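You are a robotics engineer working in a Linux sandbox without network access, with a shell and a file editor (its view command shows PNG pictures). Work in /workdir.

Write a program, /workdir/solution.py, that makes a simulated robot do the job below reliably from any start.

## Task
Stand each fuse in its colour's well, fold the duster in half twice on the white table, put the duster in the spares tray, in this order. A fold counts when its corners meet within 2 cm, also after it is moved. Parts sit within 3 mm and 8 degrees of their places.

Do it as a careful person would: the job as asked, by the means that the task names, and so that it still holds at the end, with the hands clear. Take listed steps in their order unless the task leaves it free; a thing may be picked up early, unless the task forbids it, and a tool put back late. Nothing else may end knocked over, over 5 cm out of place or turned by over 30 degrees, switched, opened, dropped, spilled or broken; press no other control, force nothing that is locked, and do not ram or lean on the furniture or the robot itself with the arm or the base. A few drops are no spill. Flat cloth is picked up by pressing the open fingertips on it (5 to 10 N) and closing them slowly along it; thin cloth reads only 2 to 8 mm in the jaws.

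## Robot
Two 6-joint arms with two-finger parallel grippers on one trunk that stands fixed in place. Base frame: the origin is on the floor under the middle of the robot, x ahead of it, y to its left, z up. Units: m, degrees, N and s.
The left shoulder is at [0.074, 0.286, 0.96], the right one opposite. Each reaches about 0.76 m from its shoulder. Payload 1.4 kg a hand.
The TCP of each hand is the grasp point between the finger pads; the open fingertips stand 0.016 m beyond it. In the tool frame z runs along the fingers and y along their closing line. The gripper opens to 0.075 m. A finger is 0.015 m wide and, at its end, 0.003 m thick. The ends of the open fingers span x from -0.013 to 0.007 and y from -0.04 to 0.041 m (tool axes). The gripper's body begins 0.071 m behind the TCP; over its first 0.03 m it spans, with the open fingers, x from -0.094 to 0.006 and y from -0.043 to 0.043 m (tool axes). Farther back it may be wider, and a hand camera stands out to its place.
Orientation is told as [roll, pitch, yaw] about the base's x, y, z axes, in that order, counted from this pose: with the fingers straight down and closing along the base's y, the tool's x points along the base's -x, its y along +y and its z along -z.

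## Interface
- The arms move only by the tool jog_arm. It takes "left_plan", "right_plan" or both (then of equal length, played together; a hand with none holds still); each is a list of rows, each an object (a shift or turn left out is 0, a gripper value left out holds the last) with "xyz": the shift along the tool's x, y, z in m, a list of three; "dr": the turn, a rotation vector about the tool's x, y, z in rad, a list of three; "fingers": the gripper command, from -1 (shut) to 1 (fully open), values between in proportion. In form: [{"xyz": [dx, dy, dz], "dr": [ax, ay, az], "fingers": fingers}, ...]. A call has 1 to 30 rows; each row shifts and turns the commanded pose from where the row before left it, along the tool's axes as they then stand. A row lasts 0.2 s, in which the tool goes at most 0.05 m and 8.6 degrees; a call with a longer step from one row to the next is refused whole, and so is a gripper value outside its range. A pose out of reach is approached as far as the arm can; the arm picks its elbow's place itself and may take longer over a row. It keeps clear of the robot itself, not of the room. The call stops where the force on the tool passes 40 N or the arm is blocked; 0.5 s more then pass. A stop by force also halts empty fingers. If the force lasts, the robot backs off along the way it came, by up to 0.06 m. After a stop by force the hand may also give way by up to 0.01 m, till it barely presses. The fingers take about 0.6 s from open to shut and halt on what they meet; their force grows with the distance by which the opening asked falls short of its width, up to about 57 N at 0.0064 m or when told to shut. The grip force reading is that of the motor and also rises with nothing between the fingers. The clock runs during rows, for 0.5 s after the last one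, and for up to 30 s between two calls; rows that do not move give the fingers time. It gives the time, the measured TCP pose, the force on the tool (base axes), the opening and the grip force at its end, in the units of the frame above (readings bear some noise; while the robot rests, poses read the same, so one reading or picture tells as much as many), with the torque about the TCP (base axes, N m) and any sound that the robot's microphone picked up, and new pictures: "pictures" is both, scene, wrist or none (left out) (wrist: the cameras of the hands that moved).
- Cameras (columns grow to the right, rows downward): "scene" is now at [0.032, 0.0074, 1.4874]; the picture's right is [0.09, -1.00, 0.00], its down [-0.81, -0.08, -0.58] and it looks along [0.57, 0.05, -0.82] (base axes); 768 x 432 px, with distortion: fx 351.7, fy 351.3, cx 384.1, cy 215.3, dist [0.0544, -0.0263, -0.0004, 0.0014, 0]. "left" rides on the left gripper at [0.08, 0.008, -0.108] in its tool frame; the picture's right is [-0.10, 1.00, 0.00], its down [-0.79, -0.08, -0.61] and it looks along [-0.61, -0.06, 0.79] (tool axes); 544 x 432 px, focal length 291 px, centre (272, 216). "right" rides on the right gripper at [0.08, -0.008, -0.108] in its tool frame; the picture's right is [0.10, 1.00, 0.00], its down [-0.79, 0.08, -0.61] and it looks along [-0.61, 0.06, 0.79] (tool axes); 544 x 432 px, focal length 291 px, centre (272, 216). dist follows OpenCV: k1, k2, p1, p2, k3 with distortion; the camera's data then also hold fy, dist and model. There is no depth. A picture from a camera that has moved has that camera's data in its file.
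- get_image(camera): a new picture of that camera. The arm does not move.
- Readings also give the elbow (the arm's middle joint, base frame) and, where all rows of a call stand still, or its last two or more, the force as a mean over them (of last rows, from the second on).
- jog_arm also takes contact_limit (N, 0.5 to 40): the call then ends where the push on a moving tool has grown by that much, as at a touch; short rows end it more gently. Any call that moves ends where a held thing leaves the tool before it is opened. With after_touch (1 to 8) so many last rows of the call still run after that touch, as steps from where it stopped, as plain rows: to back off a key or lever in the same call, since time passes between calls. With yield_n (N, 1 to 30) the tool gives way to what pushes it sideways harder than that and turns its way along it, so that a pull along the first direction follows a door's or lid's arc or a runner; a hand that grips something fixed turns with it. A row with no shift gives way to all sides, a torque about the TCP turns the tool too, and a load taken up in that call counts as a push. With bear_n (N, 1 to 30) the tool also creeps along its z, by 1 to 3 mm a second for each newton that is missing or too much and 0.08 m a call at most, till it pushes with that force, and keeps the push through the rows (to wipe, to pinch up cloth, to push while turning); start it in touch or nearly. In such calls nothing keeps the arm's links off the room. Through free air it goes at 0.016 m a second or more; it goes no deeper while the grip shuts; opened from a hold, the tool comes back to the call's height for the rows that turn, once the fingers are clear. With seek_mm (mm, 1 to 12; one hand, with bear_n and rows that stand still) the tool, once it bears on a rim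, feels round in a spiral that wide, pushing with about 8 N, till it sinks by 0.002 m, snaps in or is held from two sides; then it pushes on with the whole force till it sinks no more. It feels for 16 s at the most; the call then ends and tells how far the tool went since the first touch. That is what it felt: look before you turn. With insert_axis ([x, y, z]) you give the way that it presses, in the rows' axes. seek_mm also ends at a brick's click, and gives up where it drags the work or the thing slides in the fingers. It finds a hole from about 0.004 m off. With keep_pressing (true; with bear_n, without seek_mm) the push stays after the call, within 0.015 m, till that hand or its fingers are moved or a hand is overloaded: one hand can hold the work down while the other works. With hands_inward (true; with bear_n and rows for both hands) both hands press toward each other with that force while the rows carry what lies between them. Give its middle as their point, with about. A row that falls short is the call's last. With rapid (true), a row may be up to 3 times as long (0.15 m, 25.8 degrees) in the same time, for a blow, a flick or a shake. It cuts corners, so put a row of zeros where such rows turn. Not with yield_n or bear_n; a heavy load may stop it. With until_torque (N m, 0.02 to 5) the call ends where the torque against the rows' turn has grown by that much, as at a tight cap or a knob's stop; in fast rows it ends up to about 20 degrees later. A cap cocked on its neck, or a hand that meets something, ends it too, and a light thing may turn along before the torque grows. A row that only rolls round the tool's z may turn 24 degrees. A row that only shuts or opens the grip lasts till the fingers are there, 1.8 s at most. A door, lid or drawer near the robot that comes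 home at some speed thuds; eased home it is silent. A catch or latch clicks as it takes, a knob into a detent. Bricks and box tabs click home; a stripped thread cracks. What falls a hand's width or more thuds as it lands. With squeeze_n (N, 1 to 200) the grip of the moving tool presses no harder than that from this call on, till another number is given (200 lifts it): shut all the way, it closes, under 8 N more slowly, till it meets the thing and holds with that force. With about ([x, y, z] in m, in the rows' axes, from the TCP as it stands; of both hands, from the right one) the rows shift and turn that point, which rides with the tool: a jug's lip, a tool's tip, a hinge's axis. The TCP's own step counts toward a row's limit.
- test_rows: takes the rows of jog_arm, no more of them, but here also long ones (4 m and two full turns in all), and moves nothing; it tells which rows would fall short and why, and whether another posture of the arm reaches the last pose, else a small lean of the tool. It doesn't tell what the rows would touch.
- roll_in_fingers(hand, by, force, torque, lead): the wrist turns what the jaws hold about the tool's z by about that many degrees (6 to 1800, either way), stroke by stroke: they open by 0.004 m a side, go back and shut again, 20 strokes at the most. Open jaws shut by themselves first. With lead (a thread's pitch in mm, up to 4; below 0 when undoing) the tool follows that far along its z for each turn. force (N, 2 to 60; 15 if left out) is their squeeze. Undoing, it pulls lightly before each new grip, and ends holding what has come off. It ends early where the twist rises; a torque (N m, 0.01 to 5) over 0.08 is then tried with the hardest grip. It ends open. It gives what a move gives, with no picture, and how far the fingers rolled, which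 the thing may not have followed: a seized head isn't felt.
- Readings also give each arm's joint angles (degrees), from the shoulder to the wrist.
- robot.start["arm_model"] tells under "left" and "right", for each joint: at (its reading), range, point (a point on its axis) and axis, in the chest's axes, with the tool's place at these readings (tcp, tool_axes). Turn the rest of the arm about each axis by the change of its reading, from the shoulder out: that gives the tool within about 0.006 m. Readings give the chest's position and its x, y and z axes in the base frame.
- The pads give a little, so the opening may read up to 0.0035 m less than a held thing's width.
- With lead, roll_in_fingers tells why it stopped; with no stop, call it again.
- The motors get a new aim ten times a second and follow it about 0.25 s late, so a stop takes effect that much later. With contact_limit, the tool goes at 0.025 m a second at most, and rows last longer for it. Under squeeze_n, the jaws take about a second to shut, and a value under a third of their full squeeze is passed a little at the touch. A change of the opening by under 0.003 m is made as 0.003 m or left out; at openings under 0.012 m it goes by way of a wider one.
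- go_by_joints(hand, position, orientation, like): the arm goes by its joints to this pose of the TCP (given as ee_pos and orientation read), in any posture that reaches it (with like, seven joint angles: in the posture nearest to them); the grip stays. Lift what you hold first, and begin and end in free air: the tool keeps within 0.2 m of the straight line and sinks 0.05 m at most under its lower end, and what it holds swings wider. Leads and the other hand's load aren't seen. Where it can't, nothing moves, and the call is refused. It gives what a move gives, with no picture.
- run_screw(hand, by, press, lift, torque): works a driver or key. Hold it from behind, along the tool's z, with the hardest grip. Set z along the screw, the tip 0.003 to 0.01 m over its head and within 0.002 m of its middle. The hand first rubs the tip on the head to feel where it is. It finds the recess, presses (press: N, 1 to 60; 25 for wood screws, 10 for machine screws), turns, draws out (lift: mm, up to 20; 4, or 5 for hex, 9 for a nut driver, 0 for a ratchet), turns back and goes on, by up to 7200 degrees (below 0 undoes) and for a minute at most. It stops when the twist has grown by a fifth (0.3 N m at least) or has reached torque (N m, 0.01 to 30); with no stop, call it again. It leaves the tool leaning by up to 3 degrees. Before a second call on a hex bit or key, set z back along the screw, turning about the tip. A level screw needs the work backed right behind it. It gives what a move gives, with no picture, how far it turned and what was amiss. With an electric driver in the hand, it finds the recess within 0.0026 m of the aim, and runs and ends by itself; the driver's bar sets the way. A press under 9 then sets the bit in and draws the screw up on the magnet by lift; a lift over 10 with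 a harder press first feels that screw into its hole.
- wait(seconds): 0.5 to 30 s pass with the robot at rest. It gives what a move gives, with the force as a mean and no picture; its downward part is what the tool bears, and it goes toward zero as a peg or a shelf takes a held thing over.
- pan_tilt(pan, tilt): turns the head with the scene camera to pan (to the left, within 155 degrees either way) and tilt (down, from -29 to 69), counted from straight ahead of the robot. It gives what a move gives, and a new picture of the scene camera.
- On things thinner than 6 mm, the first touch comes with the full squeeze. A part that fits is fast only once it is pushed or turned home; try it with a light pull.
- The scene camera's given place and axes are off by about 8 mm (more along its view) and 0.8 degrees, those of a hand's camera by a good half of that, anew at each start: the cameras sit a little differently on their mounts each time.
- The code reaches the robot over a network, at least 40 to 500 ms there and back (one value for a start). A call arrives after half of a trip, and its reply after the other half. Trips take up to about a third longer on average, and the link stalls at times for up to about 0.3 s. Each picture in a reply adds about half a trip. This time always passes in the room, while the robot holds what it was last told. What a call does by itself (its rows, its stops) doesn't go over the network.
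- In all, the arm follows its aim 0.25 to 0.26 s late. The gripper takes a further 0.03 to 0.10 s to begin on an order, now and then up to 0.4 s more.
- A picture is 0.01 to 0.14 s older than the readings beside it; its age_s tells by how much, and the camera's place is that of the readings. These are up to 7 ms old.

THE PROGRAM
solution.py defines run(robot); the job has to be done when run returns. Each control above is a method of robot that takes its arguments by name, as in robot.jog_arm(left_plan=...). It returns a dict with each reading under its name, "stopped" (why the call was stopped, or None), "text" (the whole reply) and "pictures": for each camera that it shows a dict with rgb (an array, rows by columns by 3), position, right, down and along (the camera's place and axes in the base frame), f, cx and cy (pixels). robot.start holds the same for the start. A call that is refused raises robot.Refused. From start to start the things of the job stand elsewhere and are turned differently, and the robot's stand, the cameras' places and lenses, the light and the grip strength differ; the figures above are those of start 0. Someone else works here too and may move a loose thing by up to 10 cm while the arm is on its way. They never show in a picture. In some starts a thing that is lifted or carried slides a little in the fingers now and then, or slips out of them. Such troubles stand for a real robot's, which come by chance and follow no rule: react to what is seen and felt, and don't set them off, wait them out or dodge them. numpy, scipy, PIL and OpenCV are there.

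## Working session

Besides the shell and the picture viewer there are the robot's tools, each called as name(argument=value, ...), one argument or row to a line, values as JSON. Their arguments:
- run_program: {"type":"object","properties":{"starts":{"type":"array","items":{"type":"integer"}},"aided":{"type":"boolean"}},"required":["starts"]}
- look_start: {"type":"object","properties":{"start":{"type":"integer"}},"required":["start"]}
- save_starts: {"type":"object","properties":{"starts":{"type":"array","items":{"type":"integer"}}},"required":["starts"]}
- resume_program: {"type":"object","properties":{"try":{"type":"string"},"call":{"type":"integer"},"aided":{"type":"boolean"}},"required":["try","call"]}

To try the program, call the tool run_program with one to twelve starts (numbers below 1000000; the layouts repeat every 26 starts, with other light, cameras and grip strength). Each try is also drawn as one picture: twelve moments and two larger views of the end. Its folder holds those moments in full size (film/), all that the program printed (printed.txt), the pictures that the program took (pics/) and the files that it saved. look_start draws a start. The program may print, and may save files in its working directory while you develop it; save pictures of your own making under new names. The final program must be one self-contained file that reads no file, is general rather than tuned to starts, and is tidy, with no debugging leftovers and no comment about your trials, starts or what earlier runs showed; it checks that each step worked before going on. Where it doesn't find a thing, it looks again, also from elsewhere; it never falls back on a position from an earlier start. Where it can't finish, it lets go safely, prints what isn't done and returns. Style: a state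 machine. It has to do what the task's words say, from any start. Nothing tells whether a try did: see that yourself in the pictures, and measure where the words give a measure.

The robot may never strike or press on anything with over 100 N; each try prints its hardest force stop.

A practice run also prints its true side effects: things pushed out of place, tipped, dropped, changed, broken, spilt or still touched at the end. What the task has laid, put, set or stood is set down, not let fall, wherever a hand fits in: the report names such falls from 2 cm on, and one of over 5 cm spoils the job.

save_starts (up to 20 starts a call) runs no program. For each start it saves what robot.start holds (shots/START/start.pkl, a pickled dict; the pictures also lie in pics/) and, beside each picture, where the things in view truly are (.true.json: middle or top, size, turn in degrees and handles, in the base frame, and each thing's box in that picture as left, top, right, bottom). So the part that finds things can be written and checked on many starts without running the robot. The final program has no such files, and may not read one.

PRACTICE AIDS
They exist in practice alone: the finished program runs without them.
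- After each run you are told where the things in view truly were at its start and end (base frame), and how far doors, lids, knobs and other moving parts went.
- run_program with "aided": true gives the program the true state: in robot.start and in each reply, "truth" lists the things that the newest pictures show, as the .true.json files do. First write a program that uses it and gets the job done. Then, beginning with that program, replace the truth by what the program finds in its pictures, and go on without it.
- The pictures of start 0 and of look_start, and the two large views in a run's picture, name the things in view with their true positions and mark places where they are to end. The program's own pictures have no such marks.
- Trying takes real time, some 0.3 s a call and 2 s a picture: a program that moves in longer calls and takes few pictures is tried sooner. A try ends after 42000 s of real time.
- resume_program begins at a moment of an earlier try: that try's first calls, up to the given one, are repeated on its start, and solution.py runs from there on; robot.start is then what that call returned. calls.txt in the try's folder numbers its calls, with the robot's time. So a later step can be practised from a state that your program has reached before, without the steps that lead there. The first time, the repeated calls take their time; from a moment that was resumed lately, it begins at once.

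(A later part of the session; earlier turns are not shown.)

View /tmp/a.png

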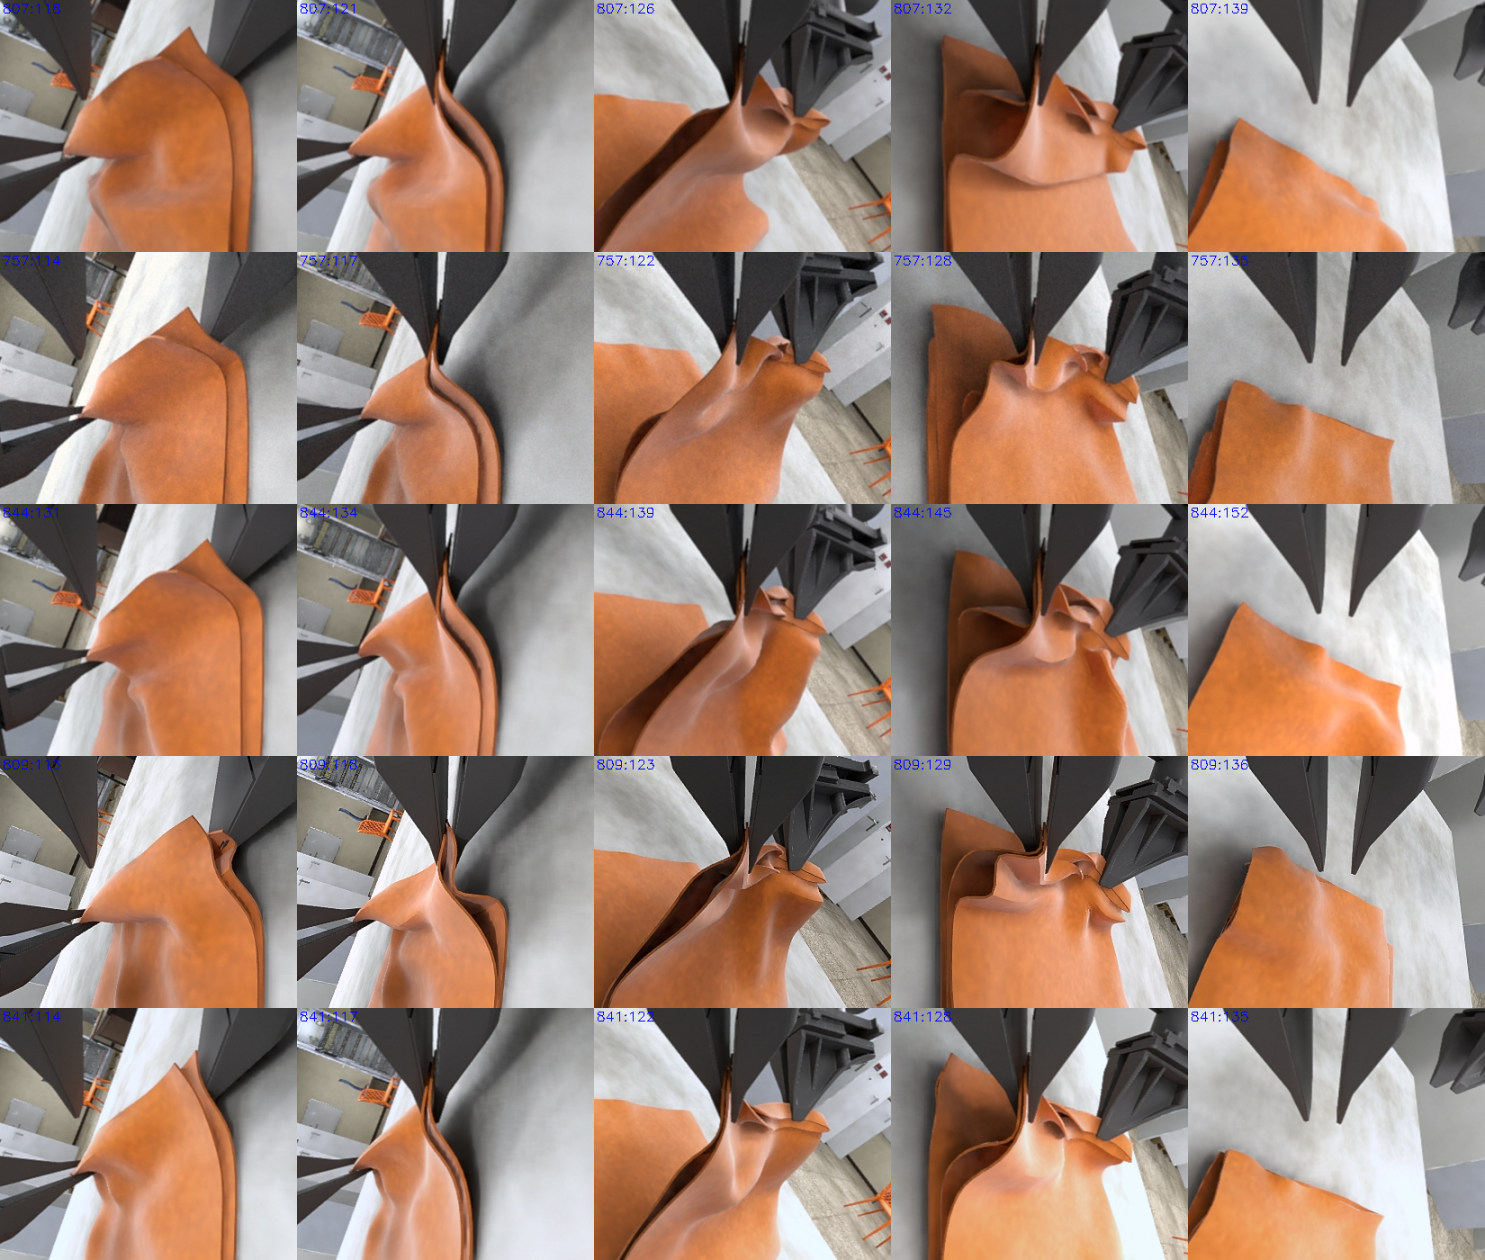

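```bash
cd /workdir && wc -l src/*.py && cat src/f_cloth_job.py
```

```text
   271 src/a_geom.py
   338 src/b_vision.py
   283 src/c_rig.py
   148 src/d_cloth_vision.py
   394 src/e_job.py
   456 src/f_cloth_job.py
     5 src/z_main.py
  1895 total
    # ------------------------------------------------------------------------ handling cloth

    def holds_cloth(self, hands=HANDS):
        return all(0.0006 < self.rig.opening(hand) < 0.016 for hand in hands)

    def close_look(self, hand, guess, height=0.0, play=0):
        """A corner of the duster as a hand's own camera places it, or None."""
        guess = Corner(at_level(guess.tip, self.felt[hand] + height), guess.bearing)
        corner = Outline(self.rig.look(hand), guess.tip, 0.12, 0.001).square_corner(guess, play)
        note('  corner', hand, corner and (np.round(1e3 * corner.tip, 1), np.round(1e3 * (corner.tip - guess.tip)), corner.bearing - guess.bearing, corner.plainness))
        return corner

    def hover(self, pinches, height=0.06):
        self.rig.travel({hand: within_reach(hand, *tips_at(*pinch.spot(Pinch.OPENING, height)))
                         for hand, pinch in pinches.items()},
                        self.level(height + 0.04), opening=Pinch.OPENING)

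    def approach(self, corners, plan, height=0.0):
        """Hover over corners and see them from close by; gives the pinches planned for them."""
        self.hover({hand: plan(hand, corner) for hand, corner in corners.items()})
        seen = {hand: self.close_look(hand, corner, height, 18) for hand, corner in corners.items()}
        return {hand: plan(hand, seen[hand]) for hand in seen} if all(seen.values()) else None

    def pinch_up(self, pinches):
        """Press the open fingertips down and close them slowly; tells whether they hold cloth."""
        rig = self.rig
        rises = rig.press({hand: pinch.spot(Pinch.OPENING) for hand, pinch in pinches.items()},
                          Pinch.FORCE)
        if rises is None:
            return False
        for hand, pinch in pinches.items():
            pinch.pin = pinch.pin + rises[hand] * UP
            self.felt[hand] = pinch.pin[2] - pinch.thickness
        widths = np.linspace(Pinch.OPENING, 0.015, 8)[1:]
        rig.move({hand: [pressing(hand, *pinch.spot(width), Pinch.FORCE) for width in [*widths, 0.004]]
                  for hand, pinch in pinches.items()}, opening=[*widths, 0], onward=True)
        for hand in pinches:
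            if rig.opening(hand) > 0.009 or rig.reply[hand + '_gripper_force'] < 30:
                rig.grip([hand], 0)
        note('   closed', {h: (round(1e3 * rig.opening(h), 1), p.lean, np.round(1e3 * (rig.fingertips(h) - p.pin)))
                           for h, p in pinches.items()})
        return self.holds_cloth(pinches)

    def lead(self, spots, **options):
        """Lead each hand's fingertips through its spots (point, axes), as near as they reach."""
        return self.rig.move({hand: [within_reach(hand, *tips_at(*spot)) for spot in way]
                              for hand, way in spots.items()}, **options)

    def sweep(self, path, step, yaws=None, **options):
        """Lead both hands abreast over the bench: path gives depth, half their span and height."""
        self.lead({hand: [(self.bench.point(depth, side * half, height), tool((yaws or self.yaws)[hand]))
                          for depth, half, height in path] for hand, side in SIDE.items()}, step=step, **options)

    def let_go(self, hands=HANDS, opening=0.06):
        """Open the fingers and lift them off the cloth."""
        rig = self.rig
        rig.grip(hands, opening)
        self.lead({hand: [(rig.fingertips(hand) + rise * UP, rig.pose(hand)[1]) for rise in (0.002, 0.06)]
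                   for hand in hands}, step=0.012, onward=True)

    def drop_step(self):
        """Lower whatever cloth is held onto the table and let go, to begin anew from how it lies."""
        rig = self.rig
        low = {hand: [(at_level(rig.fingertips(hand), self.level(0.03)), rig.pose(hand)[1])]
               for hand in HANDS if self.holds_cloth([hand])}
        if low:
            self.lead(low, step=0.02)
        self.let_go()
        return self.survey_duster

    # -------------------------------------------------------------------------------- duster

    def choose_places(self):
        """Choose the bench (the middle of the near edge of the spread duster), and the place for
        the second fold (the near right corner of the strip): both near, but well on the table."""
        def on_table(point):
            return self.tray.over_table(point, 0.02)

        benches = [Frame([x, y, self.tray.table], yaw) for x, y, yaw in itertools.product(
            np.arange(0.3, 0.45, 0.005), np.arange(0.18, 0.3, 0.01), range(2, 16, 2))]
        self.bench = min((bench for bench in benches if on_table(bench.point(-0.01, -0.19)) and on_table(bench.point(-0.01, 0.19)) and min(
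            self.tray.clearance(bench.point(depth, -0.19)) for depth in (0, 0.18, 0.3)) > 0.05),
            key=lambda bench: bench.origin @ [1, 0.5, 0] + 0.001 * bench.yaw, default=None)
        places = [Frame([x, y, self.tray.table], 15) for x, y in itertools.product(
            np.arange(0.385, 0.45, 0.005), np.arange(0.08, 0.15, 0.005))]
        self.place = next((place for place in places if self.tray.clearance(place.origin) > 0.2
                           and on_table(place.origin) and on_table(place.point(0, DUSTER_SIDE))), None)
        if not (self.bench and self.place):
            raise Trouble('there is no room within reach to fold the duster')
        note('bench', self.bench.origin, self.bench.yaw, self.place.origin)
        self.felt = dict.fromkeys(HANDS, self.tray.table)
        return self.survey_duster

    def survey_duster(self):
        """See from the head how the duster lies, and so whether the last step has worked."""
        self.park(['left'])
        self.park()
        view = self.rig.look('scene')
        outline = Outline(view, self.bench.point(0.2, -0.1), 0.6)
        if outline.area < 0.008:
            self.turn_head(self.attempt('find the duster', 5))
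            return self.survey_duster
        self.duster, depth, width = outline.box(self.place.yaw)
        whole = abs(outline.area / (depth * width) - 1) < 0.08
        note('survey', self.duster.origin, self.duster.yaw, 'size', depth, width, outline.area / (depth * width))
        self.corners = {hand: outline.farthest(self.duster.yaw + 135 * SIDE[hand]) for hand in HANDS}
        halved = [abs(size - DUSTER_SIDE / 2) < 0.035 for size in (depth, width)]
        long = abs(gap(*[corner.tip for corner in self.corners.values()]) - DUSTER_SIDE) < 0.025
        if self.folds == 2 and whole and all(halved):
            over_tray = Outline(view, self.tray.point(TRAY_BAY, 0.2, TRAY_HEIGHT), 0.5)
            note('   in tray', [1e3 * np.array([v.min(), v.max()]) for v in self.tray.local(over_tray.rim)])
            inside = self.tray.clearance(over_tray.rim).max() < 0.01
            return self.finish if inside else self.place_square
        if self.folds and whole and halved[0] and long:
            return self.place_strip
        self.folds = 0
        if depth > 0.28 and long:
            return self.pinch_edge
        self.corners = dict(zip(HANDS, sorted(outline.corners()[:2], key=lambda c: -c.tip[1])))
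        return self.pinch_heap

    def pinch_heap(self):
        """Take the two corners that lie plainest."""
        def plan(hand, corner):
            ahead = heading(corner.tip - ARM_BASE[hand])
            return Pinch(hand, corner.inside(0.024), ahead + wrapped(corner.bearing - ahead, 90), 0)

        self.attempt('spread the duster', 6)
        if len(self.corners) < 2:
            raise Trouble('no two corners of the duster lie free')
        self.pinches = self.approach(self.corners, plan)
        return self.lift_heap if self.pinches and self.pinch_up(self.pinches) else self.drop_step

    def lift_heap(self):
        """Raise the held corners, and turn them to point outward and ahead."""
        halfway = {}
        for hand, pinch in self.pinches.items():
            swing = wrapped(self.bench.yaw + 45 * SIDE[hand] - self.corners[hand].bearing)
            self.yaws[hand] = np.clip(pinch.yaw + swing, -110, 125)
            halfway[hand] = (pinch.yaw + self.yaws[hand]) / 2
        self.lead({hand: [pinch.spot(0, 0.025)] for hand, pinch in self.pinches.items()},
                  step=0.012, onward=True)
        self.sweep([(0.16, 0.13, 0.16)], 0.03, halfway)
        return self.spread if self.holds_cloth() else self.drop_step

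    def spread(self):
        """Let the duster hang from its corners, and lay it down away from the robot."""
        self.sweep([(0.12, 0.15, 0.3), (0.06, 0.16, 0.39), (0, 0.16, 0.39)], 0.03)
        self.sweep([*np.linspace((0.01, 0.162, 0.35), (0.3, 0.162, 0.08), 7), (0.32, 0.162, 0.03)], 0.022)
        self.let_go()
        return self.survey_duster

    def pinch_edge(self):
        """Take the near corners of the spread duster."""
        def plan(hand, corner):
            return Pinch(hand, corner.inside(EDGE_PINCH[hand]), corner.bearing - 90 * SIDE[hand], SIDE[hand])

        self.attempt('make the first fold', 9)
        self.play = PLAY
        self.pinches = self.approach(self.corners, plan)
        return self.lift_edge if self.pinches and self.pinch_up(self.pinches) else self.drop_step

    def lift_edge(self):
        self.yaws = {hand: self.bench.yaw + 45 * SIDE[hand] for hand in HANDS}
        self.lead({hand: [(pinch.pin + 0.025 * UP, tool(pinch.yaw, pinch.lean))]
                   for hand, pinch in self.pinches.items()}, step=0.012, onward=True)
        if not self.holds_cloth():
            return self.drop_step
        self.sweep([(0.03, 0.16, 0.15)], 0.03)
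        return self.lay_half

    def lay_half(self):
        """Let the duster hang, and lay its lower half down with the free edge toward the robot.

        Drawing the held edge taut tells how far from its corners the hands have it."""
        rig = self.rig
        self.attempt('lay the duster out', 16)
        self.sweep([(0, 0.166, 0.3), (-0.06, 0.169, 0.405)], 0.03)
        self.sweep([(-0.04, 0.169, 0.38), *np.linspace((0.05, 0.169, 0.328), (0.27, 0.169, 0.11), 6)],
                   0.022, onward=True)
        self.sweep([(0.27, 0.186, 0.11)], 0.006, onward=True)
        self.span = gap(*[rig.fingertips(hand) for hand in HANDS])
        self.sweep([(0.27, self.span / 2 - 0.005, 0.11)], 0.008, onward=True)
        note('taut', round(1e3 * self.span), [round(1e3 * rig.opening(hand), 1) for hand in HANDS])
        return self.fold_back if self.holds_cloth() else self.drop_step

    def fold_back(self):
        """The first fold: bring the held corners back onto the free ones."""
        def spots(corners, *stages):
            """Each stage: how far round the crease (degrees), and how much slack the cloth has."""
            ways = {}
            for hand, corner in corners.items():
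                crease = Frame(Frame(at_level(corner.tip, self.felt[hand]), yaw).point(
                    DUSTER_SIDE / 2, -FIRST_SHIFT - SIDE[hand] * ((DUSTER_SIDE - self.span) / 2 + SLACK)), yaw)
                radius = DUSTER_SIDE / 2 - EDGE_INSET[hand] - (hand == 'left') * 0.4 * max(0, 0.35 - self.span)
                play = self.play * (hand == 'left')
                ways[hand] = [(crease.point(*(radius - slack - np.interp(angle, (150, 167), (play, 0))) * toward(angle)[[0, 2, 1]]),
                               tool(yaw + 45 * SIDE[hand])) for angle, slack in stages]
            return ways

        outline = Outline(self.rig.look('scene'), self.bench.point(0.1, 0), 0.35)
        if outline.area < 0.03:
            return self.drop_step
        left, right = (outline.farthest(self.bench.yaw + 135 * SIDE[hand]).tip for hand in HANDS)
        yaw, middle = heading(left - right) - 90, (left + right) / 2
        depth, along = Frame(middle, yaw).local(outline.rim)
        crooked = np.ptp(depth[(depth < 0.06) & (np.abs(along) < 0.165)])
        note('laid', middle, yaw, gap(left, right), crooked)
        if abs(gap(left, right) - DUSTER_SIDE) > 0.035 or gap(middle, self.bench.origin) > 0.16:
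            return self.drop_step
        if crooked > 0.014 and self.tries['lay the duster out'] % 4:
            return self.lay_half
        free = {hand: Corner(Frame(middle, yaw - 3.5).point(0, side * DUSTER_SIDE / 2), yaw - 3.5 + 135 * side)
                for hand, side in SIDE.items()}
        self.lead(spots(free, (88, ARC + 0.017), (107, ARC + 0.006), (124, ARC)), step=0.016)
        seen = {}
        for stage in (150, 0.018), (159, 0.015), (146, 0.036), (160, 0.005):
            self.lead(spots(free, stage), step=0.014)
            seen = {hand: seen.get(hand) or self.close_look(hand, free[hand]) for hand in HANDS}
            free = {hand: seen[hand] or free[hand] for hand in HANDS}
            if all(seen.values()):
                break
        self.set_down(spots(free, (167, 0.006), (172, 0.005)))
        self.duster = Frame(free['right'].tip, yaw)
        return self.check_crease

    def check_crease(self):
        """See whether the left end is doubled evenly; if not, fold again with more play there."""
        rig, yaw = self.rig, self.duster.yaw
        end = Frame(at_level(rig.fingertips('left'), self.felt['left'] + LAYER), yaw)
        near, far = end.point(0.09, -0.03), at_level(end.point(0.09, -0.085), self.level(LAYER))
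        close = Outline(rig.look('left'), near, 0.16, 0.001).across(near, yaw) or 0.18
        above = Outline(rig.look('scene'), far, 0.2).across(far, yaw) or 0.19
        note('   crease left', close)
        note('   crease scene', above)
        if close > max(0.185, above - 0.001) and self.play < PLAY + 0.01:
            self.play += 0.006
            return self.lay_half
        self.let_go(opening=FULL_OPENING)
        self.folds = 1
        return self.survey_duster

    def set_down(self, spots):
        """Lead the held cloth through its spots, and to the last of them with care."""
        self.lead({hand: way[:-1] for hand, way in spots.items()}, step=0.012, onward=True)
        self.rig.arrive({hand: within_reach(hand, *tips_at(*way[-1])) for hand, way in spots.items()},
                        passes=2)
        note('   aimed', {h: np.round(1e3 * self.rig.fingertips(h), 1) for h in spots}, peek(self, spots if self.folds else []))

    def place_strip(self):
        """Slide the strip, under a fingertip at each end, to where both hands reach its right end."""
        def plan(hand, corner):
            return Pinch(hand, corner.inside(0.05), corner.bearing - 90 * SIDE[hand], 0, 2)

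        rig = self.rig
        self.attempt('make the second fold', 6)
        starts = self.approach(self.corners, plan, LAYER)
        if not starts:
            return self.survey_duster
        span, strokes = gap(starts['left'].pin, starts['right'].pin), {}
        for hand, pinch in starts.items():
            start = pinch.pin + 0.03 * toward(pinch.yaw - 45 * SIDE[hand])
            end = at_level(self.place.point(0.065, 0.036 + span * (hand == 'left')), start[2])
            yaw = heading(start + end - 2 * ARM_BASE[hand])
            strokes[hand] = start, end, tool(yaw, max(Pinch(hand, point, yaw, 0).lean for point in (start, end)) + 6 * (hand == 'right'))
        rig.travel({hand: tips_at(start + 0.04 * UP, axes) for hand, (start, _, axes) in strokes.items()},
                   self.level(0.04), opening=0)
        rises = rig.press({hand: (start, axes) for hand, (start, _, axes) in strokes.items()}, 4)
        if rises is None:
            return self.drop_step
        rig.move({hand: [pressing(hand, end + rises[hand] * UP, axes, 4)] for hand, (_, end, axes) in strokes.items()},
                 step=0.008, onward=True)
        self.let_go(opening=0)
        return self.raise_end

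    def scoop(self, way, wide):
        """Slide the right hand's lower fingertip along the table, through spots (point, axes), and
        close on the cloth that has come to lie on it; tells whether there is any."""
        rig = self.rig
        rig.travel({'right': tips_at(*jaws(*way[0], wide, 0.04))}, self.level(0.07), opening=wide)
        rises = rig.press({'right': jaws(*way[0], wide, 0)}, 1)
        if rises is None:
            return False
        for spot in way[1:]:
            force = 1 if spot[0][2] == way[0][0][2] else -0.5
            rig.move({'right': [pressing('right', *jaws(*spot, wide, rises['right']), force)]}, step=0.006, onward=True)
            note('   slid', np.round(1e3 * (rig.fingertips('right') - jaws(*spot, wide, rises['right'])[0])), far_tip(self, jaws))
        widths = np.linspace(wide, 0.012, 5)[1:]
        rig.move({'right': [tips_at(*jaws(*way[-1], width, rises['right'] + 0.003)) for width in widths]},
                 opening=widths - [0.002, 0.003, 0.006, 0.012], onward=True)
        rig.grip(['right'], 0)
        note('   closed', {'right': (round(1e3 * rig.opening('right'), 1), 0)}, peek(self, ['right', 'scene'][:3 - self.folds]), in_tool(self))
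        return self.holds_cloth(['right'])

    def raise_end(self):
        """Pinch the strip's right end at its crease in the left hand, and raise it a little."""
        def plan(hand, corner):
            pin = Frame(corner.tip, corner.bearing + 45).point(-CREASE_INSET, CREASE_PINCH)
            pinch = Pinch(hand, at_level(pin, self.felt[hand]), corner.bearing + 45, -1, 2)
            pinch.lean += 6
            return pinch

        place = self.place
        self.lead({'left': [(place.point(0.1, 0.3, 0.1), tool(place.yaw)), (place.point(0.19, 0.25, 0.08), tool(place.yaw))],
                   'right': [(place.point(0.02, 0, 0.11), sidelong(place.yaw + 40, 60, -70)),
                             (place.point(-0.005, -0.025, 0.07), sidelong(place.yaw + ENTRY[2], 35, -90))]})
        self.pinches = self.approach({'left': Corner(place.point(0.18, 0), place.yaw - 45)}, plan, 3 * LAYER)
        corner = self.close_look('right', Corner(place.origin, place.yaw - 135), 2 * LAYER)
        if not (corner and self.pinches and self.pinch_up(self.pinches)):
            return self.drop_step
        self.duster = Frame(at_level(corner.tip, self.felt['right']), place.yaw)
        pinch = self.pinches['left']
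        self.lead({'left': [(Frame(pinch.pin, place.yaw).point(share * RAISE[0], 0, share * RAISE[1]), stance(place.yaw, pinch.lean, share * 34))
                            for share in (0.4, 1)]}, step=0.012, onward=True)
        return self.take_corners

    def take_corners(self):
        """Run a finger of the right hand under the raised end to its two corners, and take them."""
        end = self.duster
        corner = self.close_look('right', Corner(end.point(0.015, 0.003), end.yaw - 135), 2 * LAYER, 12)
        drawn = np.clip(end.local(corner.tip)[0], 0.008, 0.045) if corner else 0.024
        note('   end', end.point(drawn, -0.008), far_tip(self, None, None), drawn)
        entry = end.local(self.rig.fingertips('left'))[0] - ENTRY[0]
        way = ((entry, -0.02, 0, ENTRY[2]), (entry, ENTRY[1], 0, ENTRY[2]), (entry - 0.005, ENTRY[1], LIFT[0], ENTRY[2]),
               (drawn + HOLD[0], HOLD[1], LIFT[1], HOLD[2]))
        held = self.scoop([(end.point(*spot), sidelong(end.yaw + by, 28, -90)) for *spot, by in way], 0.064)
        return self.fold_over if held and self.rig.opening('right') > TWO_LAYERS else self.drop_step

    def fold_over(self):
        """The second fold: lift the right end, which draws the strip along, and turn it over."""
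        def spots(origins, *stages):
            """Each stage: how far left and up, and the right hand's bearing, slope and roll."""
            return {hand: [(Frame(origins[hand], yaw).point(0, left, height),
                            stance(yaw - 26, 0, 50) if hand == 'left' else sidelong(yaw + right[0], *right[1:]))
                           for left, height, right in stages] for hand in HANDS}

        def landings():
            return {'right': at_level(end.point(*LANDING), self.felt['right'] + LAND_Z['right']),
                    'left': at_level(end.point(LANDING[0] + LAND_SPAN, LAND_LEFT), self.felt['left'] + LAND_Z['left'])}

        yaw = self.place.yaw
        grips = {hand: at_level(self.rig.fingertips(hand), self.felt[hand]) for hand in HANDS}
        self.lead(spots(grips, (-0.02, 0.05, (HOLD[2], 32, -75)), (-0.16, 0.085, (12, 35, -45)),
                        (-0.215, 0.13, (5, 35, -20)), (-0.25, 0.15, (0, 35, -10))), step=0.014, onward=True)
        outline = Outline(self.rig.look('scene'), self.place.point(0.1, 0, 0.003), 0.25)
        if outline.area < 0.012 or not self.holds_cloth():
            return self.drop_step
        end = outline.left_end(yaw)
        yaw = end.yaw
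        note('   stack', end.origin, yaw, end.local(self.rig.fingertips('right')), in_tool(self))
        end = Frame(end.point(np.clip(end.local(self.rig.fingertips('right'))[0] - LANDING[0], -0.014, -0.002), 0), yaw)
        self.lead(spots(landings(), (-0.12, 0.12, (-6, 38, 30)), (-0.055, 0.075, (-12, 38, 60))), step=0.014, onward=True)
        point = at_level(end.point(0.04, -0.04), self.felt['right'] + 2 * LAYER)
        outline = Outline(self.rig.look('right'), point, 0.12, 0.001)
        near = outline.border(point, yaw + 180)
        note('   near', None if near is None else end.local(near), peek(self, ['scene']))
        if near is not None:
            end = Frame(end.point(np.clip(end.local(near)[0], -0.015, 0.015), 0), yaw)
        left = outline.border(end.point(0.025, -0.04), yaw + 90)
        note('   left', None if left is None else end.local(left))
        if left is not None:
            end = Frame(end.point(0, 0.6 * np.clip(end.local(left)[1] - 0.003, -0.015, 0.015)), yaw)
        self.set_down(spots(landings(), (-0.03, 0.045, (-14, 38, 60)), (-0.006, 0.014, LAND_POSE), (0, 0, LAND_POSE)))
        note('   landed', in_tool(self))
        self.slip_out('left', yaw + 90, 0.026)
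        self.lead({'left': [(self.rig.fingertips('left') + 0.1 * toward(yaw + 80) + 0.02 * UP, stance(yaw - 10, 15, 45))]})
        note('   alone', in_tool(self))
        self.slip_out('right', yaw + SLIP, 0.016, np.radians(SWING) * UP)
        self.folds = 2
        return self.survey_duster

    def slip_out(self, hand, bearing, opening, swing=np.zeros(3), climb=0.15):
        """Open a hand a little, and draw its lower finger out from under the cloth."""
        rig = self.rig
        tips, axes = rig.fingertips(hand), rig.pose(hand)[1]
        rig.grip([hand], opening)
        self.lead({hand: [(tips + by * toward(bearing) + rise * UP, turn(by / 0.055 * swing) @ axes)
                          for by, rise in ((0.025, 0.015 * climb), (0.042, 0.045 * climb), (0.055, 0.06))]},
                  step=0.008, onward=True)
        note('   released', peek(self, [hand]))

    def place_square(self):
        """Slide the folded duster into line with the bay, under the left fingertips, which stay on it."""
        rig, tray = self.rig, self.tray
        self.attempt('put the duster in the tray', 5)
        goal = Frame(tray.point(TRAY_BAY - 0.11, TRAY_HALF_WIDTH + 0.18), tray.yaw)
        start, end = (Pinch('left', at_level(frame.point(*SQUARE_PIN), self.felt['left']), frame.yaw - 30, 0, 4)
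                      for frame in (self.duster, goal))
        start.lean = end.lean = max(start.lean, end.lean) + 4
        self.hover({'left': start}, 0.03)
        rises = rig.press({'left': start.spot(Pinch.OPENING)}, 4)
        if rises is None:
            return self.drop_step
        rig.move({'left': [pressing('left', *end.spot(Pinch.OPENING, rises['left']), 4)]}, step=0.012, onward=True)
        self.duster = goal
        return self.take_square

    def take_square(self):
        """Take the folded duster by its right edge, which is the second crease."""
        rig, lookout = self.rig, self.duster.point(-0.005, -0.025, 0.07)
        rig.travel({'right': tips_at(lookout, self.from_the_right([lookout], 35))}, self.level(0.12), opening=0)
        corner = self.close_look('right', Corner(self.duster.origin, self.duster.yaw - 135), 3 * LAYER, 6)
        if not corner:
            return self.drop_step
        square = Frame(at_level(corner.tip, self.felt['right']), (corner.bearing + 135 + self.duster.yaw) / 2)
        bite = SQUARE_BITE + 0.005 * (self.tries['take up the folded duster'] % 3)
        way = [square.point(*spot) for spot in ((0.165, -0.022), (0.165, bite - 0.004), (0.09, bite))]
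        axes = self.from_the_right([point + rise * UP for point in way for rise in (0.02, 0.07)], SCOOP_SLOPE)
        self.scoop([(point, axes) for point in way], 0.048)
        if rig.opening('right') > 0.007:
            lower = jaws(rig.fingertips('right'), -axes, rig.opening('right'), 0)[0]
            steep = self.from_the_right([lower + 0.01 * UP], 38)
            rig.move({'right': [tips_at(*jaws(lower, *stage, 0)) for stage in ((axes, 0.02), (steep, 0.02), (steep, 0.008))]},
                     step=0.004, opening=[0.02, 0.02, 0])
            rig.grip(['right'], 0)
            note('   closed', {'right': (round(1e3 * rig.opening('right'), 1), 0)}, peek(self, ['right']), in_tool(self))
        if not FOUR_LAYERS - 0.0003 * (self.tries['take up the folded duster'] % 3) < rig.opening('right') < 0.016:
            self.slip_out('right', heading(axes @ WRIST_IN_TOOL), 0.02)
            return self.take_square if self.attempt('take up the folded duster', 8) % 3 else self.drop_step
        self.let_go(['left'], Pinch.OPENING)
        self.park(['left'])
        return self.stow

    def from_the_right(self, points, slope):
        """Upright-closing axes that point as far to the left as lets the right hand reach points."""
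        for by in range(60, 0, -5):
            axes = sidelong(self.tray.yaw + by, slope, -90)
            if all(reachable('right', *tips_at(point, axes), elbow=30) for point in points):
                break
        note('   by', by)
        return axes

    def stow(self):
        """Draw the duster along the table, over the tray's rim and into its bay."""
        def point(left, height):
            along = np.interp(left, (0.15, first), (TRAY_BAY, depth))
            return at_level(self.tray.point(along, left), self.felt['right'] + height)

        depth, first = self.tray.local(self.rig.fingertips('right'))
        way = [point(*stage) for stage in ((first - 0.02, 0.03), (0.17, 0.065), (0.1, 0.065), (0, 0.05), (-0.035, 0.04))]
        axes = self.from_the_right(way + [point(-0.08, 0.026)], 38)
        self.lead({'right': [(stage, axes) for stage in way]}, step=0.01, onward=True)
        outline = Outline(self.rig.look('scene'), self.tray.point(TRAY_BAY, 0, 0.02), 0.3)
        if not self.holds_cloth(['right']) or outline.area < 0.008:
            return self.drop_step
        tips, (depths, lefts) = self.tray.local(self.rig.fingertips('right')), self.tray.local(outline.rim)
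        end = self.tray.point(tips[0] + np.clip(TRAY_BAY - (depths.min() + depths.max()) / 2, -0.03, 0.03),
                              np.clip(tips[1] + 0.094 - lefts.max(), -0.085, -0.045))
        note('   last', tips, self.tray.local(end), outline.box(self.tray.yaw)[0].yaw - self.tray.yaw)
        self.set_down({'right': [(at_level(end, self.felt['right'] + height), axes) for height in (0.034, 0.026)]})
        back = heading(axes @ WRIST_IN_TOOL)
        self.slip_out('right', back, 0.02, np.radians(24) * toward(back - 90), 0.5)
        return self.survey_duster

    def finish(self):
        self.to_do.clear()
```

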